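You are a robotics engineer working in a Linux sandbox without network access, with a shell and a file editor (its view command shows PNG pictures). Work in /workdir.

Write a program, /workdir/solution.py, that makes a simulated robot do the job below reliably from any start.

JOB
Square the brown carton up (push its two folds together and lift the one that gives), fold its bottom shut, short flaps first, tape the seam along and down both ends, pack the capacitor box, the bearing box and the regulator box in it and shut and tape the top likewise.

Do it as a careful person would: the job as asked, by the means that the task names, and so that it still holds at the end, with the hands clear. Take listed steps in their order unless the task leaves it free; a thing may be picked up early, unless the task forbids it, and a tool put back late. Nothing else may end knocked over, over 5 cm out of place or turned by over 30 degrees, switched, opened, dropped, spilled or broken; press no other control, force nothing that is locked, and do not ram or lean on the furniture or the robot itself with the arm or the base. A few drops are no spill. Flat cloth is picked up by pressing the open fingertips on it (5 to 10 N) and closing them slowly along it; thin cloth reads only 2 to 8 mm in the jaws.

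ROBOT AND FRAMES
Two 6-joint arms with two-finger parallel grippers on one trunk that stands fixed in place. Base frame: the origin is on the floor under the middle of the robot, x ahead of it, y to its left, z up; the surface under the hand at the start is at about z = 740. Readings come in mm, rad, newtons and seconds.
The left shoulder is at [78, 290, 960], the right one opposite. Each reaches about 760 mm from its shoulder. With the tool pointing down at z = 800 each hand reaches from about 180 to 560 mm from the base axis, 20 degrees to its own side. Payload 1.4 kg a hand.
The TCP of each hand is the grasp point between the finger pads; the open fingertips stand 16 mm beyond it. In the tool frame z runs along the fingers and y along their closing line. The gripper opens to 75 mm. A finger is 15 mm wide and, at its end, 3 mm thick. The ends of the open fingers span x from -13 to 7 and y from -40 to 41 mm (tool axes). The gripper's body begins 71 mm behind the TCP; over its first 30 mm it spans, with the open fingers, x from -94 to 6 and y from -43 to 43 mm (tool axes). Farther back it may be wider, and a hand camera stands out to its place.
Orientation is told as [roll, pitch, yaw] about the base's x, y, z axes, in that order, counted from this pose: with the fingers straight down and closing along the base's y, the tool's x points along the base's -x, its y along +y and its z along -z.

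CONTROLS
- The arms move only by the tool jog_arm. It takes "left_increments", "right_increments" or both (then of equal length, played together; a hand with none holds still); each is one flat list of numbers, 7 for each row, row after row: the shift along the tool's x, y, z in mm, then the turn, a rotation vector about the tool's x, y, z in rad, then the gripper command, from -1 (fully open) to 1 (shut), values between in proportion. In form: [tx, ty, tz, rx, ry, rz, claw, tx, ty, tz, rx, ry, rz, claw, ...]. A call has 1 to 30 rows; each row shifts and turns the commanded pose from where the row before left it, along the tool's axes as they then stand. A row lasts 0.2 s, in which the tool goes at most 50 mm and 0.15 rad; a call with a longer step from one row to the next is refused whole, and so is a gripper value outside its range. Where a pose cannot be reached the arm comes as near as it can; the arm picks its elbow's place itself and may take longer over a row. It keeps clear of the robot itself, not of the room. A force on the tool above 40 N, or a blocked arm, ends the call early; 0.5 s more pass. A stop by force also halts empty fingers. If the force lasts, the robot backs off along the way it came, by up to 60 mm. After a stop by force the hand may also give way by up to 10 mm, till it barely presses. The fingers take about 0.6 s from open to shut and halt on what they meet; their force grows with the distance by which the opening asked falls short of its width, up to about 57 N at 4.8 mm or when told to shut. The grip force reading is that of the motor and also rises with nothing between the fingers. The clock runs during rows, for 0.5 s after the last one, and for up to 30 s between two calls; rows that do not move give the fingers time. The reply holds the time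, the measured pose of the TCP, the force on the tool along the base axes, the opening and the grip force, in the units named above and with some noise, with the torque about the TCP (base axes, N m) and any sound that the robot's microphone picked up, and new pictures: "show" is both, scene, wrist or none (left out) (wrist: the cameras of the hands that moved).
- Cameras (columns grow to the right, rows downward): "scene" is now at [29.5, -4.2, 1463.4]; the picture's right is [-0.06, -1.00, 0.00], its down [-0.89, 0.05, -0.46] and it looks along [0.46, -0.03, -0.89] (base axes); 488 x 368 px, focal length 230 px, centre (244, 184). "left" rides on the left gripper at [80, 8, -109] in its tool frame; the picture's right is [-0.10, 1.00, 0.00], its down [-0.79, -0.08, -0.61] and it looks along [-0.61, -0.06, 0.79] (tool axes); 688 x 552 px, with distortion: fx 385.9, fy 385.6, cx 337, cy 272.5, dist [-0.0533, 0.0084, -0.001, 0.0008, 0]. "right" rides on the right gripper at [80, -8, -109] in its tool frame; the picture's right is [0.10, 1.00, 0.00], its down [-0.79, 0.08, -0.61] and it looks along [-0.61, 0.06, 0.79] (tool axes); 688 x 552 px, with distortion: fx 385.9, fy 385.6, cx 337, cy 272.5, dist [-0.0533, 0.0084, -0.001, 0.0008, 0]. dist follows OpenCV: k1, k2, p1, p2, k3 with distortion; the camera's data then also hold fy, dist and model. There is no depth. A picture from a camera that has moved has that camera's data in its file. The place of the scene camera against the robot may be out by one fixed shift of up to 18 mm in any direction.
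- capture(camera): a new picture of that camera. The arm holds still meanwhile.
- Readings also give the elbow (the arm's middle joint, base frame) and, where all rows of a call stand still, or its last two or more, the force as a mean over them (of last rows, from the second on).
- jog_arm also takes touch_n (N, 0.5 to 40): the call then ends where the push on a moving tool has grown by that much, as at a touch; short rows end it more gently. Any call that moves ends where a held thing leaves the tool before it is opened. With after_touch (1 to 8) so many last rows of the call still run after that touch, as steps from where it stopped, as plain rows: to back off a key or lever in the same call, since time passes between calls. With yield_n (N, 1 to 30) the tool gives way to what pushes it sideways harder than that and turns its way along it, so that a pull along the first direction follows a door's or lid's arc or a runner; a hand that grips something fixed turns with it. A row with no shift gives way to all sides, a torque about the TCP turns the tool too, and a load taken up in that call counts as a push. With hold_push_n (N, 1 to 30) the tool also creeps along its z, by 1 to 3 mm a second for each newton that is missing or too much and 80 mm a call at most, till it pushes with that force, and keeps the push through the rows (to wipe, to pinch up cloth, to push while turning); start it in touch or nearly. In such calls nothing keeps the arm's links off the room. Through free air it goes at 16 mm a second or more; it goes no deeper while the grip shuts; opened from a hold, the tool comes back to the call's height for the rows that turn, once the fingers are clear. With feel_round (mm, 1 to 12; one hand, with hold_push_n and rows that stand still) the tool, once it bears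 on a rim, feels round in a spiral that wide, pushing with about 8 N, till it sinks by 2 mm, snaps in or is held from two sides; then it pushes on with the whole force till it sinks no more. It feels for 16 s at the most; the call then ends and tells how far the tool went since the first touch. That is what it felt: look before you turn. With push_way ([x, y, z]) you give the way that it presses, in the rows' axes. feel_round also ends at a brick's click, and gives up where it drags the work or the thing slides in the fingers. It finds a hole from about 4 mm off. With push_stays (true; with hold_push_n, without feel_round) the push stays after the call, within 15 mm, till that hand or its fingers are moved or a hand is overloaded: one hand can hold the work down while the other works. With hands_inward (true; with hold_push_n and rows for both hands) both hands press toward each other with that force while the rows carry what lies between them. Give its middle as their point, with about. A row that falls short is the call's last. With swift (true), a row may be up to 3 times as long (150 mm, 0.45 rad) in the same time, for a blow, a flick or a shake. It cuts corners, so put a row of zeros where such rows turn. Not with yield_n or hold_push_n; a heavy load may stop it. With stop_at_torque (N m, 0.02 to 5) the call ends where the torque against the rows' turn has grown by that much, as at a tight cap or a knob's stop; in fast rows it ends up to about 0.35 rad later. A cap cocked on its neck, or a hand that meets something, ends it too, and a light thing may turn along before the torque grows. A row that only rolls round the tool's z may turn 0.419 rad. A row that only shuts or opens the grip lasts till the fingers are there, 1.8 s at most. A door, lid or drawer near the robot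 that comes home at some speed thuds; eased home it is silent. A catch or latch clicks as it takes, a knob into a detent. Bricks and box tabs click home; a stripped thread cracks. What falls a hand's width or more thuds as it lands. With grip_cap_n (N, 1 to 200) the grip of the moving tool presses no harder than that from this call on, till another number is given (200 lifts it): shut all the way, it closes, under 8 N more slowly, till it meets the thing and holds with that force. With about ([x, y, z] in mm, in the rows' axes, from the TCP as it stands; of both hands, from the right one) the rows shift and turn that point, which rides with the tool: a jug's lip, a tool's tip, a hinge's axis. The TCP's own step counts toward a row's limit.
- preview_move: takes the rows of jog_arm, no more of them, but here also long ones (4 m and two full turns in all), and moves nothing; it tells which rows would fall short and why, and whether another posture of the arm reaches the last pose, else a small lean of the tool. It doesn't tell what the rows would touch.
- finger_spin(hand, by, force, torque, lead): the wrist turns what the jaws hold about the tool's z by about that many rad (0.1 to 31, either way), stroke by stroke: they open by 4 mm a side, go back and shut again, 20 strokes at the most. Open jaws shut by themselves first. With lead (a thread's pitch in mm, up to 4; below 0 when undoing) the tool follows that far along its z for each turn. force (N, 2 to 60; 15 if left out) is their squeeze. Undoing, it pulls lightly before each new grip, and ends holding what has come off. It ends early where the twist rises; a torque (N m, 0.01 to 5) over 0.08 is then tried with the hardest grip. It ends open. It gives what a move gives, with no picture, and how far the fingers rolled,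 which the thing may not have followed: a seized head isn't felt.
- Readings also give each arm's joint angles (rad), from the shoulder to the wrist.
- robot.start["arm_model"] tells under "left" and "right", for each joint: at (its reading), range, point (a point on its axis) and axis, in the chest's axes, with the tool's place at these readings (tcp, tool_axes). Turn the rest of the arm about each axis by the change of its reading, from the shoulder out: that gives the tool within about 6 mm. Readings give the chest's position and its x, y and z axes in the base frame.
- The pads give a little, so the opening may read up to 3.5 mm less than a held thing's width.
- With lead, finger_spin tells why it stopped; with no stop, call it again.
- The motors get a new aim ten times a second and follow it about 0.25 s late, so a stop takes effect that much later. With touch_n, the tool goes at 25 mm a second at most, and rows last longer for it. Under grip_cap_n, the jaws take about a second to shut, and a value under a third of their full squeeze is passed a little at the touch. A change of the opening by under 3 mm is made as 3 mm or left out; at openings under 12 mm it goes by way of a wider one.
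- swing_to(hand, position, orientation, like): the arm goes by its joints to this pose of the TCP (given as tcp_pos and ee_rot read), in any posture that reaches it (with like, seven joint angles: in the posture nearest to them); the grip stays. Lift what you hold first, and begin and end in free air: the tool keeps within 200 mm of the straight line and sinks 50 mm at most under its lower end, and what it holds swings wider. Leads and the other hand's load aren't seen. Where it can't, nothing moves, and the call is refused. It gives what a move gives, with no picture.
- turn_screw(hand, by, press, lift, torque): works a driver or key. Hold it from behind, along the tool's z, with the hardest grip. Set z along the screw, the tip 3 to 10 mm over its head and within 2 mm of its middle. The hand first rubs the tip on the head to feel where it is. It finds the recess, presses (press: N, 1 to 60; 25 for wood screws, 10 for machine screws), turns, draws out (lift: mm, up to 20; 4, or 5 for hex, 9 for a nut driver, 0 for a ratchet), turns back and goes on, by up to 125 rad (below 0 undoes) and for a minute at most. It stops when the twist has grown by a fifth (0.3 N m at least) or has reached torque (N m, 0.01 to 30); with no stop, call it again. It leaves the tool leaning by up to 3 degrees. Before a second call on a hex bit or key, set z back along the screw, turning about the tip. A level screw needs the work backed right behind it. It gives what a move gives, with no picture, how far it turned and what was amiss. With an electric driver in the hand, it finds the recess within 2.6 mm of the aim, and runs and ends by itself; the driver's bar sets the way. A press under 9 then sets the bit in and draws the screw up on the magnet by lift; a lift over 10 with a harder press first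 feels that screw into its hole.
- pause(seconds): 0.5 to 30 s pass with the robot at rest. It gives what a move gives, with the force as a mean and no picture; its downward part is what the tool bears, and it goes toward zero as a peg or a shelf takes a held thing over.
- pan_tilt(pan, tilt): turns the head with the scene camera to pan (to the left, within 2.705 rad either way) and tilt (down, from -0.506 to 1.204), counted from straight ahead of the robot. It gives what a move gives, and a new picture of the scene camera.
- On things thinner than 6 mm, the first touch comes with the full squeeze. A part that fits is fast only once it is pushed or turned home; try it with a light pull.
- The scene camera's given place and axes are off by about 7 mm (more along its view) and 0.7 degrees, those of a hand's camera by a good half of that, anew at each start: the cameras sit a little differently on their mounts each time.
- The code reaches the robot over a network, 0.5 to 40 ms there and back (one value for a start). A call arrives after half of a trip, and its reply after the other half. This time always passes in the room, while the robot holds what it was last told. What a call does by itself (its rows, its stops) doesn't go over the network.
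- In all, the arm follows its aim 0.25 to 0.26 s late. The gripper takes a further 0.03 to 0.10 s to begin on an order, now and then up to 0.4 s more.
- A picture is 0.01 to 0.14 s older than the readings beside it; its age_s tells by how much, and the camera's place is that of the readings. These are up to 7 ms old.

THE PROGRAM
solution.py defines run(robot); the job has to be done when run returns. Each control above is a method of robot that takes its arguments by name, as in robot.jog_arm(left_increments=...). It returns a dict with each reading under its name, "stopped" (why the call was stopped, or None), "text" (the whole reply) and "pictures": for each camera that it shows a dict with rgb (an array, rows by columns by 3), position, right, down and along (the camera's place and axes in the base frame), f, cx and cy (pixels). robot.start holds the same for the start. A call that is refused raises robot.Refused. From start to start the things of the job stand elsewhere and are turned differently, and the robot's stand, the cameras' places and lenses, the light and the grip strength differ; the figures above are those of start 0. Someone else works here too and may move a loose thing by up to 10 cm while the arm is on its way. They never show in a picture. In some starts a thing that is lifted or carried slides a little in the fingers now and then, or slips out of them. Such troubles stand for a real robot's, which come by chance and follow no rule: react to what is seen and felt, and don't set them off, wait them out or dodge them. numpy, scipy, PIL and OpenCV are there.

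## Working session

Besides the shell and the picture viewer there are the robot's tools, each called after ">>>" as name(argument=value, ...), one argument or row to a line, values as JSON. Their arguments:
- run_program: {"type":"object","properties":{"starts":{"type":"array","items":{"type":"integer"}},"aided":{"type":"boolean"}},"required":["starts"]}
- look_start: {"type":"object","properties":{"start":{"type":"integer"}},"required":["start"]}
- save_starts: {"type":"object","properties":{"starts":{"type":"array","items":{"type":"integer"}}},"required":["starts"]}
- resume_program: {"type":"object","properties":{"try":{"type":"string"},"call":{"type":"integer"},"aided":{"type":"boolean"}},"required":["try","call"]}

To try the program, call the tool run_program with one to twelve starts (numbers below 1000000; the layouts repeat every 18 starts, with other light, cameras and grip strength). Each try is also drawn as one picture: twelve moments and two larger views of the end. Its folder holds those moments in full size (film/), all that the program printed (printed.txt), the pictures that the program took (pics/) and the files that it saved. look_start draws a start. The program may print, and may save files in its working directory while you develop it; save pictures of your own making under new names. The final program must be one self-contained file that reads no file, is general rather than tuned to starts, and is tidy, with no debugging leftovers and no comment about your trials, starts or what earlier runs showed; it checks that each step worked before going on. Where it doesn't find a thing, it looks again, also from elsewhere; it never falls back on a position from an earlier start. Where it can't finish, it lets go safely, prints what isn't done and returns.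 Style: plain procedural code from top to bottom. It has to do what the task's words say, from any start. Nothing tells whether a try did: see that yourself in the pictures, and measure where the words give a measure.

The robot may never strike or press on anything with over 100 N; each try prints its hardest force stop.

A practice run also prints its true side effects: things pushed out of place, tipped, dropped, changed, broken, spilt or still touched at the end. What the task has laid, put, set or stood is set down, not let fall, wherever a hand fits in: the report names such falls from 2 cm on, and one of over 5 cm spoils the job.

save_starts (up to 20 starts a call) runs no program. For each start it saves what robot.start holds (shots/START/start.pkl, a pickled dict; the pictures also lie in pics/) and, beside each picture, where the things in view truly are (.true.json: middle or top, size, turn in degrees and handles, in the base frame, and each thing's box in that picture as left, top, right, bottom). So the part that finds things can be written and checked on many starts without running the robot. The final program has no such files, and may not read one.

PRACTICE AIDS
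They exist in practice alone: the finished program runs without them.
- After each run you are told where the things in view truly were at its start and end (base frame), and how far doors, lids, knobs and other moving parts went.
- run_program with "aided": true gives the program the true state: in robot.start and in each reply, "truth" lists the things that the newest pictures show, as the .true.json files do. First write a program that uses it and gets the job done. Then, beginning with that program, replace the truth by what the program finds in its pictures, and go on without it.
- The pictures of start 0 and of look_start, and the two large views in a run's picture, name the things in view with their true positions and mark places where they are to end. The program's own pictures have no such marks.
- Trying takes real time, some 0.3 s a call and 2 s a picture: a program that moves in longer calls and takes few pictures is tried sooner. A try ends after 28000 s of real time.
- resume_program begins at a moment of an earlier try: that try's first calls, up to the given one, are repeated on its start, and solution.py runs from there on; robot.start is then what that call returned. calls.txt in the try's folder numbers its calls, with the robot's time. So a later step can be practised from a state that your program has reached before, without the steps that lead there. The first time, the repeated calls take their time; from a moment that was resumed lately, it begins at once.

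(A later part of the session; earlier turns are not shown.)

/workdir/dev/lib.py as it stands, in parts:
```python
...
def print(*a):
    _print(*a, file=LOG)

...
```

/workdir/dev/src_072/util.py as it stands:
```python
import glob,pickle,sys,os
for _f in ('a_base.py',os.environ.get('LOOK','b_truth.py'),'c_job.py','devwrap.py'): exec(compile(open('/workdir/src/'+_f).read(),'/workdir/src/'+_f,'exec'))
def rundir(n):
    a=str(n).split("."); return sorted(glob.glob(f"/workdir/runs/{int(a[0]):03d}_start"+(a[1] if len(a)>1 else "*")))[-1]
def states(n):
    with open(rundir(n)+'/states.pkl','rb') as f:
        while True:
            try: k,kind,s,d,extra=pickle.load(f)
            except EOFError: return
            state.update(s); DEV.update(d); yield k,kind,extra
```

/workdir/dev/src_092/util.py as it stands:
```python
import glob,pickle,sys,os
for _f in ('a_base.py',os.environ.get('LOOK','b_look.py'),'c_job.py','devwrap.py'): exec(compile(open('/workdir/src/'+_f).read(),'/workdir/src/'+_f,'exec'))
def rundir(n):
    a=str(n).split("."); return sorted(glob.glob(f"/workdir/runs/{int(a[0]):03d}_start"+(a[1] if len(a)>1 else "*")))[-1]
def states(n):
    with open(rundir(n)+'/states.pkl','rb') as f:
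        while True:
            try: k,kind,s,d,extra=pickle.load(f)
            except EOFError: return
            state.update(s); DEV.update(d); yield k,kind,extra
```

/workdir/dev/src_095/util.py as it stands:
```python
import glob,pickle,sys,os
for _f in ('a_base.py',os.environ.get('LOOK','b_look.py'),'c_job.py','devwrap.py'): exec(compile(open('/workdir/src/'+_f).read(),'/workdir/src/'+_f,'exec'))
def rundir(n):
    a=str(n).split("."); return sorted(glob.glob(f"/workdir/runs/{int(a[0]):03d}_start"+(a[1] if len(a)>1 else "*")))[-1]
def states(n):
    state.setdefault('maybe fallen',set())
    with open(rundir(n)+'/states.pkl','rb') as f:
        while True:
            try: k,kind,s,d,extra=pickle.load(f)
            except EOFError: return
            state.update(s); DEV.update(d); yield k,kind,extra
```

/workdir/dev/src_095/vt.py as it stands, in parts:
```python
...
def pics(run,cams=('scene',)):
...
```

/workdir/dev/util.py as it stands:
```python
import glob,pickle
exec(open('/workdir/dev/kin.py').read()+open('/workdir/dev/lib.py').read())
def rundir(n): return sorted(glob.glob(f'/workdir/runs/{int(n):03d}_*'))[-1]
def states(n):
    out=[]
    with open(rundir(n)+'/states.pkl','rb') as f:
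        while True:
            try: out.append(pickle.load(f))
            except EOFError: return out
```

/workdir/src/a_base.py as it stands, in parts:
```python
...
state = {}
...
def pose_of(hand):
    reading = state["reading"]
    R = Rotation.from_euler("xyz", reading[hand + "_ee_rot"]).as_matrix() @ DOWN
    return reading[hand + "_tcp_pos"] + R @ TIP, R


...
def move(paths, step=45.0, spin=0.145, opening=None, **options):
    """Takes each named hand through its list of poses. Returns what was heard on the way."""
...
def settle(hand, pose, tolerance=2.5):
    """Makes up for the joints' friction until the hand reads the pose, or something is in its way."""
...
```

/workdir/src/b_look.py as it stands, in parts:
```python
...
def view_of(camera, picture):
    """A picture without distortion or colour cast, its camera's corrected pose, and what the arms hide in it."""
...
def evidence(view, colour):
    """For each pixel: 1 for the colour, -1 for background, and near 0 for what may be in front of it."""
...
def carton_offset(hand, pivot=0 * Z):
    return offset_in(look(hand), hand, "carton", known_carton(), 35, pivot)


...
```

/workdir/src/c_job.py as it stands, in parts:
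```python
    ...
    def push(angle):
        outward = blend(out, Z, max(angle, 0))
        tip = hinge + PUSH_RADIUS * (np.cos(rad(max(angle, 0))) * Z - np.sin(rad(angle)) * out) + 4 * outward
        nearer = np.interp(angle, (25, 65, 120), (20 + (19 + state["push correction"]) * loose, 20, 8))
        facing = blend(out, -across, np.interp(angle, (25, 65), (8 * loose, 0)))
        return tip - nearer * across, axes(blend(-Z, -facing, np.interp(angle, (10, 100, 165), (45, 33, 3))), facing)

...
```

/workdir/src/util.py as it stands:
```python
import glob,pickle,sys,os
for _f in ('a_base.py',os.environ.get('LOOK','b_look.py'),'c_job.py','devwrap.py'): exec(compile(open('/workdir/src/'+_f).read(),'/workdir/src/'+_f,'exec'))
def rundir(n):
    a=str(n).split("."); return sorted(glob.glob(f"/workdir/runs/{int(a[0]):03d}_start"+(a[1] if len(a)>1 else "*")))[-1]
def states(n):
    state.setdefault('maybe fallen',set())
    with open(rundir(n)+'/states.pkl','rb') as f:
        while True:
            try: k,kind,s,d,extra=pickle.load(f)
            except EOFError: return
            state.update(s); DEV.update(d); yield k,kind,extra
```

```bash
cd /workdir/src; cat b_look.py | sed -n 300,400p; cat a_base.py
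```

```text
def carton_in(view, **changes):
    """The carton's place, direction and skew."""
    carton, kinds = dict(state["carton"], **changes), []
    for skew in {carton["skew"], max(carton["skew"], rad(70))}:
        middle = np.vstack([corners for _, corners in carton_shape(carton, (0, 0, 0, skew))]).mean(0)
        guesses = [(*(place - turn(yaw * Z) @ middle)[:2], yaw, skew) for place in patches(view, "card", middle[2], 12000)
                   for yaw in carton["yaw"] + rad(np.arange(-45, 46, 15))]
        if "at" in carton:
            guesses.append((*carton["at"][:2], carton["yaw"], skew))
        kinds.append((None, partial(carton_shape, carton), guesses))
    _, numbers, share = best_fit(view, kinds, (12, 12, 0.08, 0.1), (0, 0, 0, 0.001))
    return dict(at=vec(*numbers[:2], TABLE), yaw=numbers[2], skew=numbers[3]) if share > 0.3 else None


def gun_in(view):
    """Place and axes of the gun, on whichever side it rests. The tape on the carton does not count."""
    for _, corners in known_carton():
        cv2.fillConvexPoly(evidence(view, "tape"), cv2.convexHull(project(view, corners).astype(np.int32)), -0.1)
    kinds = []
    for lie in GUN_LIES:
        handle = resting_gun(lie, (0, 0, 0))[0] + lie @ GUN_HANDLE
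        guesses = [(*(place - turn(yaw * Z) @ handle)[:2], yaw) for place in patches(view, "red", handle[2], 900)
                   for yaw in rad(np.arange(-180, 180, 10))]
        kinds.append((lie, partial(resting_gun_shape, view, lie), guesses))
    lie, numbers, share = best_fit(view, kinds, (8, 8, 0.1))
    return resting_gun(lie, numbers) if share > 0.14 else None


def look_at_carton():
    state["carton"].update(search("carton", carton_in))


def confirm_carton():
    """With the hands close by, makes sure that the carton is still where it was seen."""
    view = look("scene")
    seen = carton_in(view)
    require(seen, "the carton was moved")
    (here, area), (there, _) = agreement(view, known_carton()), agreement(view, known_carton(**seen))
    require(np.linalg.norm(seen["at"] - state["carton"]["at"]) < 16 or there - here < 0.05 * area, "the carton was moved")


def offset_in(view, hand, thing, shape, limit, pivot=0 * Z):
    """The shift at the fingertips and the turn by which the camera of a hand sees a thing off its expected place.

    What the picture leaves open is put down to a turn about the pivot, which is counted from the fingertips.
    """
    shift, twist, share = displacement(view, shape, pose_of(hand)[0] + pivot)
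    shift = shift + pivot - twist @ pivot
    note("offset", thing, hand, shift.round(), np.degrees(turn_between(np.eye(3), twist)).round(), share)
    require(share > (0.2 if hand in state["holding"] else 0.4) and np.linalg.norm(shift) < limit, f"the {thing} was moved")
    return shift, twist


def carton_offset(hand, pivot=0 * Z):
    return offset_in(look(hand), hand, "carton", known_carton(), 35, pivot)


def locate_boxes():
    view = look("scene")
    state["boxes"] = {name: box_in(view, name) or search(name, partial(box_in, name=name))
                      for name in BOXES if name not in state["packed"]}


def sight_packed(names):
    """The corners of boxes, along and across the carton, as the left hand sees them from inside it."""
    view, outlines = look("left"), {}
    view["hsv"] = cv2.cvtColor(view["rgb"] / LIGHT_IN_CARTON, cv2.COLOR_RGB2HSV)
    for name in names:
        seen = box_in(view, name)
        require(seen and np.linalg.norm(seen[0] - state["carton"]["at"]) < 100, f"the {name} is not in the carton")
        (_, corners), = box_shape(name, seen[2], (*seen[0][:2], seen[1], TABLE))
        outlines[name] = (corners - state["carton"]["at"]) @ turn(state["carton"]["yaw"] * Z)
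    return outlines


def locate_gun():
    state["gun"] = search("tape gun", gun_in, "right")


def gun_offset():
    view = look("right")
    return offset_in(view, "right", "tape gun", gun_shape(view, *state["gun"]), 28)[0]


def survey():
    step_aside("left", "right")
    calibrate_head_camera(look("scene"))
    step_aside("left", "right")
    find_table(look("scene"))

    # A camera's first picture sets its white, so it has to show the bare table.
    for hand in SIDE:
        look(hand)
    look_at_carton()
    locate_gun()
    find_clutter(look("scene"))
    state["gun home"] = state["gun"][0], heading(state["gun"][1])
"""Squares up a flat carton, shuts and tapes its bottom, packs three boxes and shuts and tapes its top.

Lengths are in mm, forces in N, moments in N m. A hand's pose is (fingertip position, tool axes).
"""
import itertools
import re
from functools import partial

import cv2
import numpy as np
from scipy.optimize import least_squares, minimize
from scipy.spatial.transform import Rotation

X, Y, Z = np.eye(3)
rad = np.radians
TABLE = 740.0

SIDE = {"left": 1.0, "right": -1.0}
DOWN = np.diag([-1.0, 1.0, -1.0])
AHEAD = np.array([[0.0, 0, 1], [0, 1, 0], [-1, 0, 0]])
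TIP = 16 * Z
JOINT_LOW = np.array([-2.583, -1.535, 0.035, -1.535, 0.035, -2.059])
JOINT_HIGH = np.array([3.019, 2.059, 3.054, 1.535, 3.106, 2.059])
JOINT_STIFFNESS = np.array([80.0, 80, 80, 10, 10, 10])
TRUNK, AROUND_TRUNK = (870 * Z, 0, (316, 820, 23)), (800 * Z, 0, (366, 870, 100))
SHOULDER_PLATE = np.array([(165, 415, 882), (165, -415, 882), (-100, -415, 882), (-100, 415, 882)])

LENGTH, WIDTH, HEIGHT, FLAP, BOARD = 220.0, 150.0, 100.6, 76.8, 3.5
SHUT = dict.fromkeys(("near", "far", "left", "right"), 90.0)
KEPT_FOLD, LOCKING_FOLD, CREASED = 0.52, 65.0, 43.0
BOXES = {"capacitor box": (75, 36, 36), "regulator box": (70, 50, 45), "bearing box": (50, 40, 28)}
PACKING_SIDE = {"capacitor box": 1, "bearing box": -1, "regulator box": 0}
BOX_GRIP = 10
STOCK_EDGE = 262.0
HOLD_BACK, PUSH_RADIUS, PINCH_DEPTH = 45.0, 62.0, 19.0
WORK_PLACE = np.array([365, -20, TABLE])
TURNING_SITE = {"at": np.array([435, -70, TABLE]), "yaw": rad(-90)}
FAR_CREASE_SITE = {"at": np.array([420, -190, TABLE]), "yaw": rad(-83)}
TAPE_SITE = {"at": np.array([404, -260, TABLE]), "yaw": rad(-55)}
PACK_YAW = rad(-72)

GUN_HALF, GUN_WEIGHT = 29.0, 5.5
GUN_REST = np.array([385, -540, TABLE + GUN_HALF]), rad(30)
GUN_ROLLING_SITE = np.array([420, -500, TABLE + GUN_HALF]), rad(-29)
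ROLLER, GUN_BALANCE = np.array([141.5, -50.5, 0]), np.array([10.0, -10, -3])
GUN_HANDLE, GUN_HUB = np.array([-88.0, -17, 0]), np.array([33, 7.5, 0])
GUN_LIES = Rotation.from_euler("zx", ((0, 0), (6.4, 90), (0, 180), (-21, -90), (49, -90)), degrees=True).as_matrix()
GUN_GRASP = np.array([-42.0, -17, -20]), Rotation.from_euler("xy", (180, -20), degrees=True).as_matrix()

# Hue, its spread and the least saturation, with the table taken as white.
COLOURS = {"card": (31, 11, 0.22), "tape": (29, 10, 0.54), "red": (2, 14, 0.42), "capacitor box": (50, 11, 0.36),
           "bearing box": (218, 25, 0.28), "regulator box": (137, 35, 0.2)}
LIGHT_IN_CARTON = np.float32((1.09, 1, 0.84))

state = {}


# ---------------------------------------------------------------- geometry

def vec(*values):
    return np.array(values, float)


def unit(v):
    return v / np.linalg.norm(v)


def turn(rotation_vector):
    return cv2.Rodrigues(np.asarray(rotation_vector, float))[0]


def turn_between(a, b):
    return Rotation.from_matrix(a.T @ b).as_rotvec()


def blend(a, b, degrees):
    """Direction a, turned toward the direction b that is square to it."""
    return a * np.cos(rad(degrees)) + b * np.sin(rad(degrees))


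def axes(z, x):
    z = unit(z)
    x = unit(x - z * (z @ x))
    return np.column_stack([x, np.cross(z, x), z])


def shifted(pose, shift):
    return pose[0] + shift, pose[1]


def heading(R):
    return np.arctan2(R[1, 0], R[0, 0])


def wrapped(angle, period=2 * np.pi):
    return (angle + period / 2) % period - period / 2


# ---------------------------------------------------------------- the arms

def arm_chain(hand, q):
    """Place and axes of each link from the shoulder out, and last those of the fingertip."""
    side = SIDE[hand]
    turns = (-side * q[0] * Z, q[1] * Y, (q[2] - np.pi / 2) * Y, q[3] * Y,
             side * (q[4] - np.pi / 2) * Z, -side * q[5] * X)
    links = ((20, 0, 0), (0, 0, 264), (245, 0, 60), (74, 0, 0), (0, 0, 0), (182.3, 0, -44))
    p, R, chain = vec(60, 300 * side, 960), np.eye(3), []
    for joint, link in zip(turns, links):
        R = R @ turn(joint)
        chain.append((p, R))
        p = p + R @ link
    return chain + [(p, R @ AHEAD)]


def solve_arm(hand, pose):
    """Joint angles for a pose, and how far they are inside their ranges (below 0: out of reach)."""
    side = SIDE[hand]
    wrist = pose[0] - pose[1] @ (44, 0, 182.3) - (60, 300 * side, 960)
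    azimuth = np.arctan2(wrist[1], wrist[0])
    M = turn(-azimuth * Z) @ pose[1] @ AHEAD.T
    yaw = np.arcsin(np.clip(M[1, 0], -1, 1))
    pitch = np.arctan2(-M[2, 0], M[0, 0])
    roll = np.arctan2(-M[1, 2], M[1, 1])
    out = np.hypot(wrist[0], wrist[1]) - 20 - 74 * np.cos(pitch)
    up = wrist[2] + 74 * np.sin(pitch)
    upper, fore, span = 264.0, np.hypot(245, 60), np.hypot(out, up)
    bend = np.arccos(np.clip((span ** 2 - upper ** 2 - fore ** 2) / (2 * upper * fore), -1, 1))
    shoulder = np.arctan2(out, up) - np.arctan2(fore * np.sin(bend), upper + fore * np.cos(bend))
    elbow = bend + np.arctan2(60, 245)
    q = vec(-side * azimuth, shoulder, elbow, pitch - shoulder - elbow + np.pi / 2,
            np.pi / 2 + side * yaw, -side * roll)
    return q, min((q - JOINT_LOW).min(), (JOINT_HIGH - q).min(), (upper + fore - span) / 100)


def outward(hand, place):
    """The level way from a shoulder to a place."""
    return (place - (60, 300 * SIDE[hand], 0)) * (1, 1, 0)


def reachable(hand, pose, margin=0.08):
    return solve_arm(hand, pose)[1] > margin and clearance(hand_spheres(hand, pose, 75), *TRUNK) > 150 * margin


def leaned_into_reach(hand, pose, force=0 * Z):
    """The pose with the tool leaned outward, or inward, as little as lets the hand exert the force there."""
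    across = unit(np.cross(outward(hand, pose[0]), Z))
    for margin, degrees in itertools.product((0.12, 0.02), sorted(range(-60, 61, 2), key=abs)):
        leaned = pose[0], turn(rad(degrees) * across) @ pose[1]
        if reachable(hand, leaned, margin) and solve_arm(hand, loaded(hand, leaned, force))[1] > margin - 0.08:
            return leaned
    raise RuntimeError(f"the {hand} hand cannot reach {pose[0].round()}")


def within_ranges(hand, pose):
    """The pose, or the nearest one to it where a joint would just pass its end."""
    q, margin = solve_arm(hand, pose)
    require(margin > -0.2, f"the {hand} hand cannot reach {pose[0].round()}")
    return pose if margin > 0.01 else arm_chain(hand, np.clip(q, JOINT_LOW + 0.01, JOINT_HIGH - 0.01))[-1]


def loaded(hand, pose, force, at=None, moment=(0, 0, 0)):
    """The aim at which the soft joints hold the pose while exerting a force and a moment."""
    q = solve_arm(hand, pose)[0]
    at = pose[0] if at is None else at
    side = SIDE[hand]
    torques = [(R @ axis) @ (np.cross(at - p, force) / 1000 + moment)
               for (p, R), axis in zip(arm_chain(hand, q), (-side * Z, Y, Y, Y, side * Z, -side * X))]
    return arm_chain(hand, q + torques / JOINT_STIFFNESS)[-1]


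def hand_spheres(hand, pose, opening):
    """Rows of x, y, z and radius that fill the fingers, the gripper's body and its camera."""
    y = 8 * SIDE[hand]
    parts = [np.linspace((-44, 0, -182, 31), (-44, 0, -121, 31), 3),
             np.linspace((0, y, -131, 7), (75, y, -131, 7), 7), [(86, y, -133, 17)]]
    parts += [np.linspace((-79, row, -102, 16), (-9, row, -102, 16), 4) for row in (-28, 0, 28)]
    for finger, t in itertools.product((-1, 1), np.linspace(0, 1, 9)):
        r = 2 + 11 * t
        rest = finger * (opening / 2 + r), -2 - 75 * t, r
        parts.append(np.linspace((7 - r - 15 * t, *rest), (r - 13 - 65 * t, *rest), 4))
    spheres = np.vstack(parts)
    return np.c_[pose[0] + spheres[:, :3] @ pose[1].T, spheres[:, 3]]


def arm_spheres(hand, q, opening):
    _, (shoulder, _), (elbow, fore), (pitch, link), (wrist, _), _, pose = arm_chain(hand, q)
    knee = elbow + fore @ (50, 0, 58)
    links = ((shoulder, elbow, 42, 7), (elbow, knee, 50, 3), (knee, pitch, 38, 7),
             (pitch, wrist, 33, 3), (wrist, wrist + 60 * link[:, 2], 33, 3))
    return np.vstack([np.linspace((*a, r), (*b, r), n) for a, b, r, n in links]
                     + [hand_spheres(hand, pose, opening)])


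def clearance(spheres, place, yaw, size):
    """The least distance of the spheres from a block that stands at a place."""
    local = (spheres[:, :3] - place - size[2] / 2 * Z) @ turn(yaw * Z)
    return (np.linalg.norm(np.maximum(np.abs(local) - np.divide(size, 2), 0), axis=1) - spheres[:, 3]).min()


# ---------------------------------------------------------------- moving

def ask(control, **arguments):
    try:
        reply = getattr(state["robot"], control)(**arguments)
    except state["robot"].Refused as refusal:
        raise RuntimeError(f"a call was refused ({refusal})") from refusal
    state["reading"].update({name: value for name, value in reply.items() if name != "pictures"})
    return reply


def pose_of(hand):
    reading = state["reading"]
    R = Rotation.from_euler("xyz", reading[hand + "_ee_rot"]).as_matrix() @ DOWN
    return reading[hand + "_tcp_pos"] + R @ TIP, R


def gap_of(hand):
    return state["reading"][hand + "_finger_gap"]


def cut_into_rows(paths, step, spin):
    """For each hand the pose at the end of each row; the hands pass their n-th poses together."""
    rows = {hand: [state["aim"][hand]] for hand in paths}
    for i in range(max(map(len, paths.values()))):
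        legs = {}
        for hand, path in paths.items():
            (p, R), goal = rows[hand][-1], within_ranges(hand, path[min(i, len(path) - 1)])
            legs[hand] = p, R, goal[0] - p, turn_between(R, goal[1])
        count = 1 + int(max(max(np.linalg.norm(way) / step, np.linalg.norm(twist) / spin)
                            for _, _, way, twist in legs.values()))
        for hand, (p, R, way, twist) in legs.items():
            rows[hand] += [(p + way * t, R @ turn(twist * t)) for t in np.arange(1, count + 1) / count]
    return {hand: [within_ranges(hand, pose) for pose in poses[1:]] for hand, poses in rows.items()}


def increments(hand, poses):
    numbers = []
    for (p, R), (to, Q) in zip([state["aim"][hand]] + poses, poses):
        numbers += [*R.T @ (to - Q @ TIP - p + R @ TIP), *turn_between(R, Q), 1 - state["opening"][hand] / 37.5]
    return [float(number) for number in numbers]


def move(paths, step=45.0, spin=0.145, opening=None, **options):
    """Takes each named hand through its list of poses. Returns what was heard on the way."""
    if opening is not None:
        state["opening"].update(dict.fromkeys(paths, opening))
        state["holding"] -= set(paths)
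    rows = cut_into_rows(paths, step, spin)
    heard = ""
    while any(rows.values()):
        reply = ask("jog_arm", **{hand + "_increments": increments(hand, rows[hand][:30]) for hand in rows}, **options)
        heard += " ".join(line for line in reply["text"].split("\n") if "heard" in line)
        stopped, short = reply["stopped"], "out of reach" in reply["text"]
        done = int(re.search(r"row (\d+)", stopped or reply["text"])[1]) if stopped or short else 30
        for hand in rows:
            state["aim"][hand] = pose_of(hand) if stopped else rows[hand][:done][-1]
        state["astray"].update(SIDE if stopped or short else ())
        require(not short or "short by 0.0 mm" in reply["text"], "a move fell short")
        require(not stopped or "left the tool" in stopped, f"a move was stopped ({stopped})")
        lost = {hand for hand in state["holding"] if gap_of(hand) < 1}
        state["holding"] -= lost
        require(lost.isdisjoint(rows), "what was held slipped out of the fingers")
        rows = cut_into_rows({hand: poses[done - bool(stopped):] for hand, poses in rows.items()}, step, spin)
    return heard


def restore_aim(hand):
    """A move that falls short leaves the robot's commanded pose off the program's aim; this sets it there again."""
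    if hand in state["astray"]:
        tip, R = state["aim"][hand]
        ask("swing_to", hand=hand, position=(tip - R @ TIP).tolist(),
            orientation=Rotation.from_matrix(R @ DOWN).as_euler("xyz").tolist())
        state["astray"].remove(hand)


def route(hand, *goals):
    """Poses through free air from the present aim by way of the goals, with all joints turning evenly."""
    path, q = [], solve_arm(hand, state["aim"][hand])[0]
    for goal in goals:
        end = solve_arm(hand, within_ranges(hand, goal))[0]
        probe = [arm_chain(hand, angles)[-1] for angles in np.linspace(q, end, 9)]
        count = 1 + int(8 * max(max(np.linalg.norm(b[0] - a[0]) / 43, np.linalg.norm(turn_between(a[1], b[1])) / 0.139)
                                for a, b in zip(probe, probe[1:])))
        path += [arm_chain(hand, angles)[-1] for angles in np.linspace(q, end, count + 1)[1:]]
        q = end
    return path


def settle(hand, pose, tolerance=2.5):
    """Makes up for the joints' friction until the hand reads the pose, or something is in its way."""
    limit = 20
    while tolerance < np.linalg.norm(pose[0] - pose_of(hand)[0]) < limit:
        error = pose[0] - pose_of(hand)[0]
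        move({hand: [shifted(state["aim"][hand], error)]})
        limit = 0.8 * np.linalg.norm(error)


def grip(hand, opening, **options):
    move({hand: [state["aim"][hand]]}, opening=opening, **options)
    return gap_of(hand)


def take_hold(hand, thing, width, force=200, leeway=8):
    require(abs(grip(hand, 0, grip_cap_n=force) - width) < min(0.75 * width, leeway), f"the {thing} was missed")
    state["holding"].add(hand)


def raised(hand, azimuth, reach):
    swing = turn(rad(azimuth) * Z)
    return leaned_into_reach(hand, (vec(60, 300 * SIDE[hand], 1000) + reach * swing @ X, swing @ turn(-0.3 * Y) @ DOWN))


def aside(hand):
    """A pose beside the work, out of the head camera's way."""
    return raised(hand, 20 if hand == "left" else -55, 275)


def step_aside(*hands):
    move({hand: route(hand, aside(hand)) for hand in hands})
    for hand in hands:
        restore_aim(hand)


def require(condition, failure):
    if not condition:
        raise RuntimeError(failure)
```

```bash
cd /workdir/src; ../l 107.96 | sed -n 1,90p | cut -c1-220; ls ../runs | tail -8; cat /tmp/a4.py
```

```text
#### 107_start96
 0 == find the things t=0 real=0 | w=2 [387 -224 746] yaw -81
 13 == clear the work place t=14 real=12 | w=2 [387 -224 747] yaw -81
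 19 again [-2 0 0] | w=2 [387 -224 746] yaw -81
 20 held capacitor box [1 0 0]
 29 again [-2 -0 0] | w=2 [387 -224 746] yaw -81
 30 held regulator box [0 0 1]
 39 again [-3 -1 0] | w=2 [387 -224 746] yaw -81
 40 held bearing box [1 0 0]
 v bearing box 46 f375 [1 -4 10] (50, 40, 28)
 46 == square the carton up t=57 real=43 | w=2 [387 -224 747] yaw -81
 63 == stand the carton bottom up t=94 real=71 | w=72 [414 -84 815] yaw -92
 v carton 66 [14 -5 -1 5]
 70 tipped | w=72 bb=5 [364 -127 868] yaw -94
 74 == fold the short flaps of the bottom t=116 real=85 | w=72 [366 -128 866] yaw -94
 v carton 75 [7 1 4 -0]
 v carton 81 [16 2 5 1]
 83 offset carton right [-12 7 -2] [-0 -3 13] 0.66 [361 -59]
 99 folded right 103 5 | w=135 bf=-8 br=14 tf=6 tr=-2 [348 25 866] yaw -96
 v carton 105 [13 -8 6 -9]
 v carton 106 [14 -7 5 -8]
 v carton 108 [12 -7 5 -8]
 v carton 112 [13 -7 1 -6]
 114 offset carton right [-14 5 -1] [-0 -6 14] 0.66 [374 -30]
 131 folded right 107 5 | w=135 bf=-8 br=13 tf=12 tr=-7 [353 30 866] yaw -95
 v carton 137 [12 -5 7 -8]
 v carton 138 [12 -5 7 -8]
 v carton 140 [12 -7 7 -8]
 v carton 144 [15 -7 2 -6]
 146 offset carton right [-15 4 -1] [-0 -6 14] 0.66 [376 -24]
 163 folded right 105 5 | w=135 bf=-7 br=12 tf=14 tr=-8 [353 33 865] yaw -94
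 v carton 169 [11 -7 5 -8]
 v carton 170 [11 -7 5 -8]
 v carton 172 [11 -7 5 -8]
 v carton 176 [15 -6 4 -6]
 178 offset carton right [-14 3 -2] [-0 -2 14] 0.64 [370 -22]
 196 folded right 114 9 | w=135 bf=-11 br=16 tf=13 tr=-7 [351 34 865] yaw -94
 v carton 202 [11 -4 5 -6]
 v carton 203 [12 -4 5 -6]
 v carton 205 [11 -4 5 -6]
 v carton 209 [15 -3 4 -4]
 211 offset carton right [-13 2 -2] [-0 -1 13] 0.64 [373 -26]
 229 folded right 117 9 | w=135 bf=-11 br=17 tf=14 tr=-8 [355 33 865] yaw -94
 v carton 235 [11 -3 6 -6]
 v carton 236 [11 -3 6 -6]
 v carton 238 [11 -3 6 -5]
 v carton 242 [16 -2 3 -4]
 244 offset carton right [-13 1 -2] [-1 -3 14] 0.65 [373 -26]
 262 folded right 117 9 | w=135 bf=-12 br=18 tf=13 tr=-7 [356 33 865] yaw -93
 v carton 268 [9 -3 4 -5]
 v carton 269 [9 -3 4 -5]
 v carton 271 [9 -3 4 -4]
 v carton 275 [14 -2 4 -4]
 277 offset carton right [-15 0 -2] [-1 0 13] 0.63 [369 -26]
 295 folded right 119 12 | w=135 bf=-13 br=20 tf=15 tr=-9 [352 30 865] yaw -94
 v carton 301 [13 -3 6 -6]
 301 !! a short flap does not stay folded | w=90 br=8 [379 -24 866] yaw -92
 v carton 311 [13 -3 6 -6]
 v carton 313 [13 -0 3 -2]
 v carton 317 [17 1 2 -1]
 319 offset carton right [-14 -0 1] [-1 -4 12] 0.67 [373 -28]
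 335 folded right 115 5 | w=135 bf=-8 br=14 tf=11 tr=-6 [355 33 866] yaw -93
 v carton 341 [12 -3 5 -5]
 v carton 342 [13 -3 6 -5]
 v carton 348 [17 0 2 -1]
 350 offset carton right [-15 -0 -0] [-1 -5 13] 0.68 [370 -25]
 366 folded right 110 5 | w=135 bf=-8 br=13 tf=11 tr=-6 [352 34 866] yaw -93
 v carton 372 [15 -3 7 -6]
 v carton 373 [15 -3 7 -6]
 v carton 375 [14 1 4 -2]
 v carton 379 [16 0 3 -1]
 381 offset carton right [-14 0 -0] [-1 -4 13] 0.68 [371 -26]
 397 folded right 111 5 | w=135 bf=-8 br=13 tf=11 tr=-6 [354 34 866] yaw -93
 v carton 403 [12 -3 5 -4]
 v carton 404 [13 -3 6 -5]
 v carton 406 [12 1 3 -1]
 v carton 410 [18 0 1 -1]
 412 offset carton right [-15 -0 -1] [-2 -4 13] 0.67 [369 -25]
 429 folded right 121 9 | w=135 bf=-11 br=17 tf=15 tr=-8 [353 34 865] yaw -94
 v carton 435 [12 -3 5 -4]
 v carton 436 [12 -3 5 -5]
 v carton 438 [12 0 4 -2]
 v carton 442 [19 0 1 -1]
 444 offset carton right [-15 0 -0] [-2 -3 13] 0.67 [368 -24]
 461 folded right 120 9 | w=135 bf=-11 br=17 tf=14 tr=-8 [352 35 865] yaw -94
 v carton 467 [14 -2 5 -5]
 v carton 468 [14 -2 5 -5]
 v carton 470 [13 -0 3 -3]
 v carton 474 [18 1 1 -1]
 476 offset carton right [-15 -0 -1] [-1 -2 13] 0.66 [370 -27]
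107_start95
107_start96
107_start97
107_start98
107_start99
108_start98
109_start96
110_start101
exec(open('/workdir/src/util.py').read())
a,b=map(int,sys.argv[2].split('-'))
for k,kind,extra in states(sys.argv[1]):
    if a<=k<=b and kind=='jog_arm':
        c,C,th=true_carton(); r=state['reading']; T=DEV['truth']; m=vec(*DEV['all']['brown carton']['centre'])
        fl=" ".join(sorted("".join(w[0] for w in k.split()[1::-1]) + f"={t['now']:.0f}" for k, t in T.items() if "flap" in k and abs(t['now']) > 1.5))
        print(k,'w %.0f'%np.degrees(th),'R-front',(pose_of('right')[0]-m).round(),'F',np.round(r['right_ft_force']),'gap',gap_of('right'),'yaw',DEV['all']['brown carton']['yaw'],fl)
```

```bash
cd /workdir/src; ../l 109.96 | sed -n 1,40p | cut -c1-200; python3 /tmp/a4.py 109_start96 80-92;  python3 /tmp/a4.py 109_start96 174-184; for s in 42 60 78; do d=$(ls -d ../runs/*_start$s | tail -1); echo $d; ../l $(basename $d | sed 's/_start/./') | grep -A12 "== fold the short flaps of the bottom" | cut -c1-200; done
```

```text
#### 109_start96
 74 == fold the short flaps of the bottom t=116 real=0 | w=72 [366 -128 866] yaw -94
 v carton 75 [6 1 4 -1]
 v carton 81 [15 1 6 -1]
 83 offset carton right [-12 8 -2] [1 -1 13] 0.64 [361 -59]
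 99 folded right 101 5 | w=135 bf=-8 br=13 tf=6 tr=-3 [347 24 866] yaw -96
 v carton 105 [19 -3 12 -11]
 v carton 106 [17 -2 11 -8]
 v carton 108 [12 7 6 1]
 v carton 112 [13 5 4 1]
 114 offset carton right [-15 -3 1] [-2 -4 11] 0.69 [370 -30]
 129 folded right 108 5 | w=135 bf=-8 br=13 tf=10 tr=-5 [349 31 866] yaw -95
 v carton 135 [15 -4 9 -8]
 v carton 136 [15 -4 8 -8]
 v carton 138 [13 6 6 1]
 v carton 142 [14 3 4 -1]
 144 offset carton right [-7 -0 3] [-3 -6 16] 0.69 [376 -26]
 161 folded right 117 5 | w=135 bf=-8 br=13 tf=11 tr=-6 [356 34 866] yaw -93
 v carton 167 [12 -4 7 -7]
 v carton 168 [11 -3 8 -7]
 v carton 174 [16 3 1 1]
 176 offset carton right [-6 -0 1] [-4 -8 18] 0.69 [374 -23]
 194 folded right 123 9 | w=135 bf=-11 br=16 tf=16 tr=-9 [356 34 865] yaw -93
 v carton 200 [13 -3 4 -5]
 v carton 201 [13 -3 4 -5]
 v carton 203 [11 6 1 2]
 v carton 207 [17 5 1 2]
 209 offset carton right [-4 -2 2] [-4 -6 17] 0.7 [368 -26]
 225 folded right 124 9 | w=135 bf=-11 br=16 tf=14 tr=-8 [353 34 865] yaw -93
 v carton 231 [15 -3 7 -6]
 v carton 232 [14 -3 7 -6]
 v carton 234 [13 7 3 3]
 v carton 238 [18 8 1 3]
 240 offset carton right [-3 -1 4] [-5 -4 16] 0.7 [367 -27]
 256 folded right 125 9 | w=135 bf=-11 br=16 tf=13 tr=-7 [351 34 866] yaw -94
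 v carton 262 [14 -3 6 -6]
 v carton 263 [14 -3 6 -6]
 v carton 265 [11 10 1 5]
 v carton 269 [20 4 1 1]
 271 offset carton right [-6 -0 1] [-4 -6 19] 0.69 [368 -26]
../runs/079_start42
 72 == fold the short flaps of the bottom t=120 real=116 | w=72 [363 -126 866] yaw -92
 81 offset carton right [-6 5 0] [-2 -4 10] 0.94 [359 -57]
 97 folded right 156 5 | w=86 bf=-8 br=145 tf=3 [367 -36 866] yaw -96
 v carton 103 inverted [8 -1 4 -4]
 v carton 104 inverted [9 -1 4 -3]
 v carton 110 inverted [8 -0 4 -3]
 112 offset carton left [-3 -2 -1] [-1 0 -5] 0.94 [369 -27]
 126 folded left 175 5 | w=93 bf=-5 bl=172 br=83 [370 -18 867] yaw -91
 v carton 132 inverted [8 -1 5 -4]
 v carton 133 inverted [8 -1 5 -4]
 v carton 135 inverted [6 1 4 -2]
 141 offset carton right [-13 4 -3] [2 -3 8] 0.88 [372 -26]
 154 folded right 180 5 | w=87 bf=-4 bl=96 br=172 [371 -28 871] yaw -94 tilt [-0 -87 3]
../runs/086_start60
 71 == fold the short flaps of the bottom t=121 real=108 | w=72 [359 -125 866] yaw -93
 80 offset carton right [-2 10 0] [-1 -5 6] 0.93 [358 -56]
 89 folded right 26 5 | w=96 bf=-9 br=15 tb=3 tf=-3 [380 -10 866] yaw -91
 104 offset carton right [-4 9 -0] [-1 -6 10] 0.93 [367 -41]
 123 folded right 175 5 | w=84 bf=-9 br=152 tf=4 [362 -44 866] yaw -98
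 138 offset carton left [-1 -3 -2] [-1 1 -0] 0.94 [368 -27]
 151 folded left 175 5 | w=92 bf=-5 bl=172 br=89 [371 -22 866] yaw -93
 157 == take the tape gun for the bottom t=231 real=240 | w=87 bl=94 [370 -25 866] yaw -92
 160 offset tape gun right [8 -2 -4] [-6 -2 5] 0.74 [370 -26]
 169 offset tape gun right [9 -3 -4] [-2 -1 4] 0.69 [370 -26]
 172 gun held [5 2 -3]
 174 == fold the far long flap of the bottom t=263 real=265 | w=87 bl=94 br=89 [370 -25 866] yaw -92
 182 rolled [0.2 0.3 -3 ] | w=88 bb=84 bl=91 br=90 [421 -190 866] yaw -85
../runs/095_start78
 72 == fold the short flaps of the bottom t=114 real=87 | w=73 [363 -123 866] yaw -93
 81 offset carton right [-2 10 1] [-1 -4 7] 0.94 [361 -54]
 99 folded right 167 5 | w=85 bf=-8 br=148 tf=3 [363 -40 866] yaw -98
 114 offset carton left [-1 -2 -3] [-1 1 -1] 0.94 [368 -26]
 127 folded left 175 5 | w=92 bf=-5 bl=172 br=87 [371 -20 866] yaw -93
 133 == take the tape gun for the bottom t=191 real=176 | w=87 bl=94 [368 -22 866] yaw -92
 136 offset tape gun right [9 -5 -5] [-3 -1 4] 0.72 [368 -22]
 145 offset tape gun right [5 -4 -7] [-1 -0 4] 0.66 [368 -22]
 148 gun held [4 2 -4]
 150 == fold the far long flap of the bottom t=221 real=200 | w=87 bl=94 br=87 [368 -22 866] yaw -92
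 157 rolled [0.5 0.1 -2.8] | w=88 bb=84 bl=90 br=90 tb=2 [423 -188 866] yaw -86
 161 == fold the near long flap of the bottom t=247 real=241 | w=87 bb=48 bl=90 br=90 [422 -191 866] yaw -86
 168 rolled [1 0.7 -1.7] | w=87 bb=48 bf=79 bl=90 br=89 tf=7 [420 -259 866] yaw -55Traceback (most recent call last):
  File "/tmp/a4.py", line 3, in <module>
    for k,kind,extra in states(sys.argv[1]):
                        ~~~~~~^^^^^^^^^^^^^
  File "<string>", line 7, in states
  File "<string>", line 4, in rundir
ValueError: invalid literal for int() with base 10: '109_start96'
Traceback (most recent call last):
  File "/tmp/a4.py", line 3, in <module>
    for k,kind,extra in states(sys.argv[1]):
                        ~~~~~~^^^^^^^^^^^^^
  File "<string>", line 7, in states
  File "<string>", line 4, in rundir
ValueError: invalid literal for int() with base 10: '109_start96'
```

```bash
cd /workdir/src; cat /tmp/v6.py; cat util.py; sed -n '/^def let_go/,$p' c_job.py; cat d_run.py
```

```text
exec(open('/workdir/src/vt.py').read())
note=lambda *a:None
for spec in sys.argv[1:]:
  run,ks=spec.split(':'); ks=list(map(int,ks.split(',')))
  for k,c,p in pics(run,('left','right','scene')):
    if k>max(ks): break
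    if k in ks:
        v=view_of(c,p); cc,C,th=true_carton(); ca=state['carton']
        if c=='scene':
            r=carton_in(v); sh=known_carton(**r); print(run,k,'seen',r['at'].round(),np.degrees([r['yaw'],r['skew']]).round(),'true',cc.round(),DEV['all']['brown carton']['yaw'],round(np.degrees(th)))
        else:
            piv=pose_of(c)[0]; s,t,share=displacement(v,known_carton(),piv); sh=[(co,piv+s+(x-piv)@t.T) for co,x in known_carton()]
        tile(v,sh,f'{run} {k}',size=400,pad=.1)
sheet(4)
import glob,pickle,sys,os
for _f in ('a_base.py',os.environ.get('LOOK','b_look.py'),'c_job.py','devwrap.py'): exec(compile(open('/workdir/src/'+_f).read(),'/workdir/src/'+_f,'exec'))
def rundir(n):
    a=str(n).split("."); return sorted(glob.glob(f"/workdir/runs/{int(a[0]):03d}_start"+(a[1] if len(a)>1 else "*")))[-1]
def states(n):
    state.setdefault('maybe fallen',set())
    with open(rundir(n)+'/states.pkl','rb') as f:
        while True:
            try: k,kind,s,d,extra=pickle.load(f)
            except EOFError: return
            state.update(s); DEV.update(d); yield k,kind,extra
def let_go():
    """Takes the load off the arms and draws them clear. A box is set down; the tape gun stays in the hand."""
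    for hand, thing in (("right", "gun in hand"), ("left", "box in hand")):
        if gap_of(hand) < 1 or thing not in state:
            state.pop(thing, None)
            state["holding"].discard(hand)
    if "right" in state["holding"]:
        move({"right": [carrying_gun(shifted(pose_of("right"), height * Z)) for height in (0, 50)]})
        withdraw_gun()
    free = {hand: pose_of(hand) for hand in ("right", "left") if hand not in state["holding"]}
    move(together(free))
    for hand, pose in free.items():
        grip(hand, min(75, gap_of(hand) + 12), grip_cap_n=200)
        back = shifted(pose, -30 * pose[1][:, 2])
        move({hand: [clear_above(hand, back if clearance(hand_spheres(hand, back, 75), *TRUNK) > 30 else pose, 50)]})
        grip(hand, 75)
        step_aside(hand)
    if "left" in state["holding"]:
        move({"left": [clear_above("left", pose_of("left"), 50)]})
        stock_box()
        step_aside("left")


def attempt(step, *arguments):
    """Tries a step up to four times, and lets go before each new try."""
    for left in reversed(range(4)):
        try:
            return step(*arguments)
        except RuntimeError as trouble:  # noted
            note("!!", trouble)
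            if not left:
                raise
            if step is not let_go:
                attempt(let_go)


def begin(robot):
    state.clear()
    state.update(robot=robot, reading={name: value for name, value in robot.start.items() if name != "pictures"})
    state.update(aim={hand: pose_of(hand) for hand in SIDE}, opening={hand: 75.0 for hand in SIDE}, holding=set(), astray=set())
    state.update(head=None, mounts={}, white={}, clutter=False)
    state.update({"packed": [], "maybe fallen": set(), "seam correction": 0, "push correction": 0, "faulty runs": 0})
    state["bare table"] = vec(*itertools.product(range(280, 570, 10), range(-620, 330, 10), [TABLE]))
    state["carton"] = dict(stance="lying", yaw=-np.pi / 2, skew=rad(2), floor=False, flaps=dict.fromkeys(SHUT, 0.0))


def give_up():
    """Leaves the hands empty and clear, and the tape gun where it was found."""
    try:
        attempt(let_go)
        if "right" in state["holding"]:
            attempt(rest_gun)
        if "gun home" in state:
            attempt(return_gun)
    except RuntimeError as trouble:
        print(f"Not everything could be put away: {trouble}.")


def run(robot):
    begin(robot)
    for done, (_, step, *arguments) in enumerate(STEPS):
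        try:
            attempt(step, *arguments)
        except RuntimeError as trouble:
            print(f"Stopped because {trouble}. Not done: {'; '.join(name for name, *_ in STEPS[done:])}.")
            give_up()
            return
    print("The carton is packed, shut and taped.")
```

```bash
cd /workdir/src; cat vt.py; cat > /tmp/v10.py <<'E'
exec(open('/workdir/src/vt.py').read())
note=lambda *a:None
ims=[]
for spec in sys.argv[1:]:
  run,ks=spec.split(':'); ks=list(map(int,ks.split(',')))
  for k,c,p in pics(run,('left','right','scene')):
    if k>max(ks): break
    if k in ks:
        v=view_of(c,p)
        print(run,k,c,state['white'][c])
        a=np.clip(v['rgb']*170,0,255).astype(np.uint8)
        e=np.clip(evidence(v,'card')*127+128,0,255).astype(np.uint8)
        ims.append(np.hstack([cv2.resize(a,(480,380)),cv2.resize(np.dstack([e]*3),(480,380))]))
cv2.imwrite('/workdir/pics/s.png',np.vstack(ims)[:,:,::-1])
E
python3 /tmp/v10.py 107.96:81,83 95.78:81
```

```text
import os; 
exec(open('/workdir/src/util.py').read()); DEV['quiet']=1
def pics(run,cams=('scene',)):
    W={}
    for k,kind,extra in states(run):
        if kind in('capture','pan_tilt'):
            for c,p in extra.items():
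                if c in cams:
                    p=dict(p,rgb=cv2.imread(f'{rundir(run)}/c{k:04d}_{c}.png')[:,:,::-1].copy())
                    if int(str(run).split('.')[0])<73:
                        state['white']=W; state['mounts']=MOUNTS; state['handled']=set()
                        if 't' not in W:
                            state['bare table']=vec(*itertools.product(range(280, 570, 10), range(-620, 330, 10), [TABLE]))
                            if c=='scene': find_table(view_of(c,p)); W['t']=state['table']
                        state['table']=W.get('t')
                    if 'carton' in state:
                        state['carton'].setdefault('floor',state['carton'].get('taped',False))
                        if state['carton']['stance']=='flat': state['carton']['stance']='lying'
                    yield k,c,p
MOUNTS={}
tiles=[]
def tile(view,shape,text='',size=320,pad=.15,colour=None):
    im=(cv2.cvtColor(view['hsv'],cv2.COLOR_HSV2BGR)*140).clip(0,255).astype(np.uint8)
    if colour: im=cv2.cvtColor((evidence(view,colour)*127+128).astype(np.uint8),cv2.COLOR_GRAY2BGR)
    P=[project(view,c) for _,c in shape]; A=np.vstack(P).clip(0,im.shape[1::-1]); m=(A.min(0)+A.max(0))/2; r=np.ptp(A,axis=0).max()*(.5+pad)+1; s=size/2/r
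    im=cv2.warpAffine(im,np.array([[s,0,size/2-s*m[0]],[0,s,size/2-s*m[1]]]),(size,size),flags=cv2.INTER_CUBIC)
    for p in P: cv2.polylines(im,[cv2.convexHull((((p-m)*s+size/2)*16).clip(-1e6,1e6).astype(np.int32))],True,(0,255,0),1,cv2.LINE_AA,4)
    cv2.putText(im,text,(3,13),0,.45,(255,255,0),1); tiles.append(im)
def sheet(cols=5):
    T=tiles+[tiles[0]*0]*(-len(tiles)%cols); cv2.imwrite('/workdir/pics/s.png',np.vstack([np.hstack(T[i:i+cols]) for i in range(0,len(T),cols)]))
def mount_from_truth(run):
    MOUNTS.clear(); k,c,p=next(pics(run)); v=view_of(c,p); P=[];Q=[]
    for n in BOXES: t=DEV['all'][n]; P.append(vec(*t['centre'][:2],TABLE)); Q.append(project(v,box_in(v,n)[0]))
    t=DEV['all'].get('red tape gun')
    if t and gun_in(v): P.append(vec(*t['centre'])); Q.append(project(v,gun_in(v)[0]))
    sp=vec([9],[.008])
    def mis(u):
        s,t=sp*u.reshape(2,3); return np.r_[(project(dict(v,place=v['place']+v['axes']@s,axes=v['axes']@turn(t)),vec(*P))-Q).ravel(),u]
    MOUNTS['scene']=sp*least_squares(mis,np.zeros(6)).x.reshape(2,3)
107.96 81 scene [149.5 157.7 157.3]
107.96 83 right [153.  158.3 152.7]
95.78 81 right [168.7 164.4 150.4]
```

View /workdir/pics/s.png

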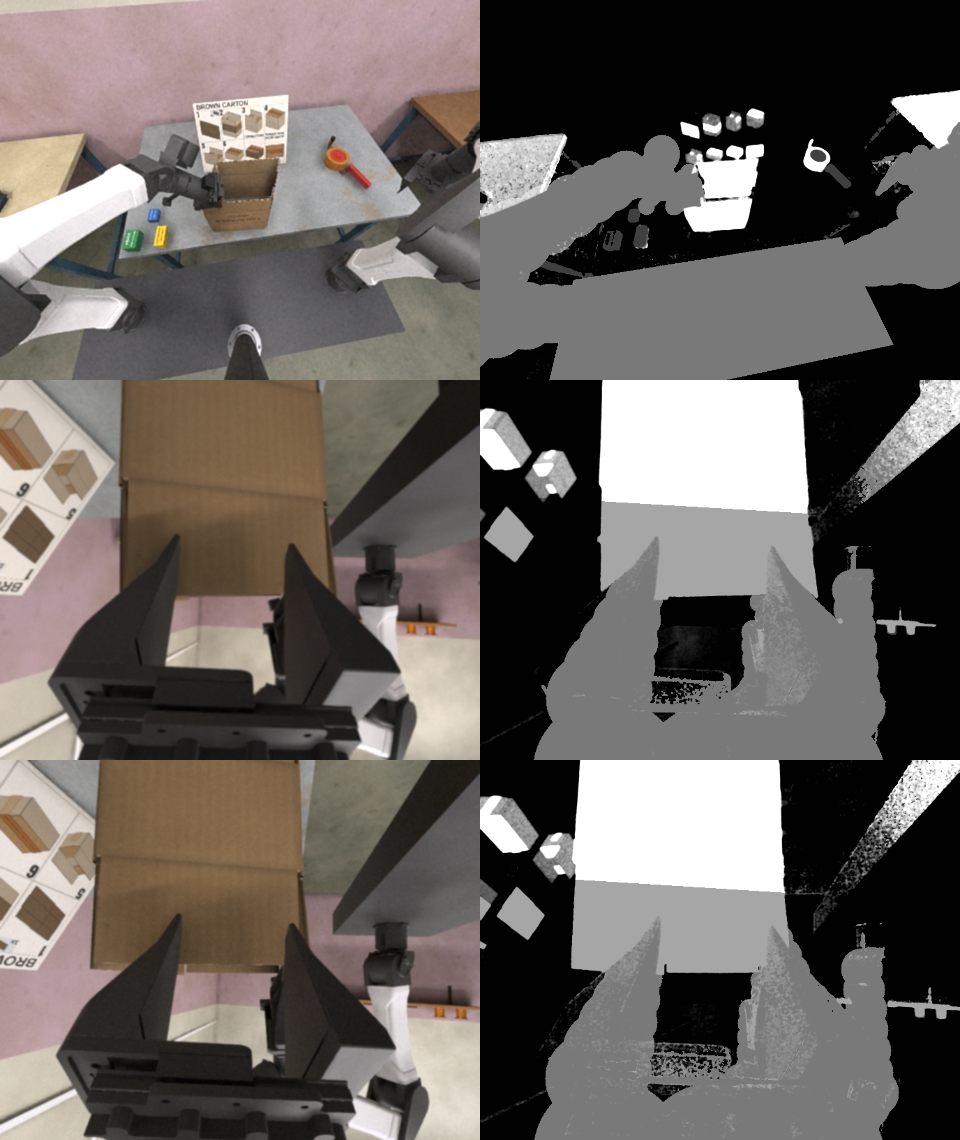

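```bash
cd /workdir/src; cp -r /workdir/src /workdir/dev/src_110; ./sub c_job.py <<'E'
    hinge += carton_offset(pusher)[0]
    reach = hinge - pose_of(holder)[0]
    move({pusher: [push(-10)]}, step=12, opening=45)
===>
    offset = carton_offset(pusher)[0]
    hinge += offset
    move({pusher: [push(-14)]}, step=12, opening=45)
    if loose:
        hinge += (carton_offset(pusher)[0] - offset) @ across * across
        settle(pusher, push(-14))
    reach = hinge - pose_of(holder)[0]
E
cat mk; NODRY=1 ./mk 1 107_start96 74
```

```text
#!/bin/bash
# ./mk [count] [run call]...
cd /workdir/src
C=${1:-99}; shift; R=""
while [ -n "$1" ]; do n=${1/./_start}; R="$R('$n',$2),"; shift 2; done
(cat a_base.py b_look.py c_job.py devwrap.py $EXTRA; echo "RESUME=[$R]; COUNT=$C") > ../solution.py
[ -z "$NODRY" ] && python3 dry.py $V
```

>>> resume_program(
  try="107_start96",
  call=74,
  aided=true,
)

```text
start 96: the program ran to its end; ended at 574 s after 398 calls; force stops 0; side effects: none; picture: runs/111_start96/film.png
truly, at the start (base frame, mm): brown carton middle [375.0, -150.0, 742.0], turned -81.0 degrees; capacitor box middle [348.0, 160.0, 758.0], turned -73.0 degrees; brown carton inside top [331.0, -157.0, 818.0], turned -81.0 degrees; bearing box middle [414.0, 45.0, 754.0], turned 22.0 degrees; regulator box middle [502.0, 148.0, 762.0], turned 177.0 degrees; brown carton left bottom flap middle [285.0, -129.0, 748.0], turned to 0.0 degrees (shut 90.0, open 0.0); brown carton front bottom flap middle [287.0, -164.0, 742.0], turned to 0.0 degrees (shut 90.0, open 0.0); brown carton left wall middle [369.0, -115.0, 748.0], turned to 2.0 degrees (shut 90.0, open 0.0); brown carton left top flap middle [453.0, -101.0, 748.0], turned to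 0.0 degrees (shut 90.0, open 0.0); brown carton back bottom flap middle [311.0, -312.0, 751.0], turned to 0.0 degrees (shut 90.0, open 0.0); brown carton front top flap middle [463.0, -135.0, 742.0], turned to 0.0 degrees (shut 90.0, open 0.0); brown carton back wall middle [399.0, -298.0, 751.0], turned to 178.0 degrees (shut 90.0, open 0.0); brown carton back top flap middle [487.0, -283.0, 751.0], turned to 0.0 degrees (shut 90.0, open 0.0); carton leaflet middle [707.0, -111.0, 873.0], turned -91.0 degrees
truly, at the end (base frame, mm): brown carton middle [295.0, -21.0, 866.0], turned -94.0 degrees; capacitor box middle [313.0, 281.0, 758.0], turned -5.0 degrees; brown carton inside top [372.0, -26.0, 911.0], turned -94.0 degrees; bearing box middle [411.0, 323.0, 754.0], turned -5.0 degrees; regulator box middle [313.0, 390.0, 762.0], turned 175.0 degrees; brown carton left wall middle [379.0, 82.0, 866.0], turned to 87.4 degrees (shut 90.0, open 0.0); brown carton left bottom flap middle [375.0, 45.0, 910.0], turned to 94.3 degrees (shut 90.0, open 0.0); brown carton left top flap middle [379.0, 83.0, 781.0], turned to -0.2 degrees (shut 90.0, open 0.0); brown carton front bottom flap middle [295.0, -21.0, 955.0], turned to -0.2 degrees (shut 90.0, open 0.0); red tape gun middle [537.0, -582.0, 769.0], turned 17.0 degrees; brown carton back bottom flap middle [448.0, -37.0, 955.0], turned to 0.6 degrees (shut 90.0, open 0.0)
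truly, parts that move: brown carton left bottom flap turns from 90 (shut) to 0 (open) degrees: 0 at the start, 0 to 172 on the way, 94.3 at the end; brown carton front bottom flap turns from 90 (shut) to 0 (open) degrees: 0 at the start, -13.5 to 2.3 on the way, -0.2 at the end; brown carton left wall turns from 90 (shut) to 0 (open) degrees: 2 at the start, 2 to 92.8 on the way, 87.4 at the end; brown carton left top flap turns from 90 (shut) to 0 (open) degrees: 0 at the start, -0.2 to 0 on the way, -0.2 at the end; brown carton back bottom flap turns from 90 (shut) to 0 (open) degrees: 0 at the start, 0 to 1.3 on the way, 0.6 at the end; brown carton front top flap turns from 90 (shut) to 0 (open) degrees: 0 at the start, -1.3 to 16 on the way, 5.2 at the end; brown carton back wall turns from 90 (shut) to 0 (open) degrees: 178 at the start, 45 to 178 on the way, 92.6 at the end; brown carton back top flap turns from 90 (shut) to 0 (open) degrees: 0 at the start, -0.8 to 8.1 on the way, 0.9 at the end
```

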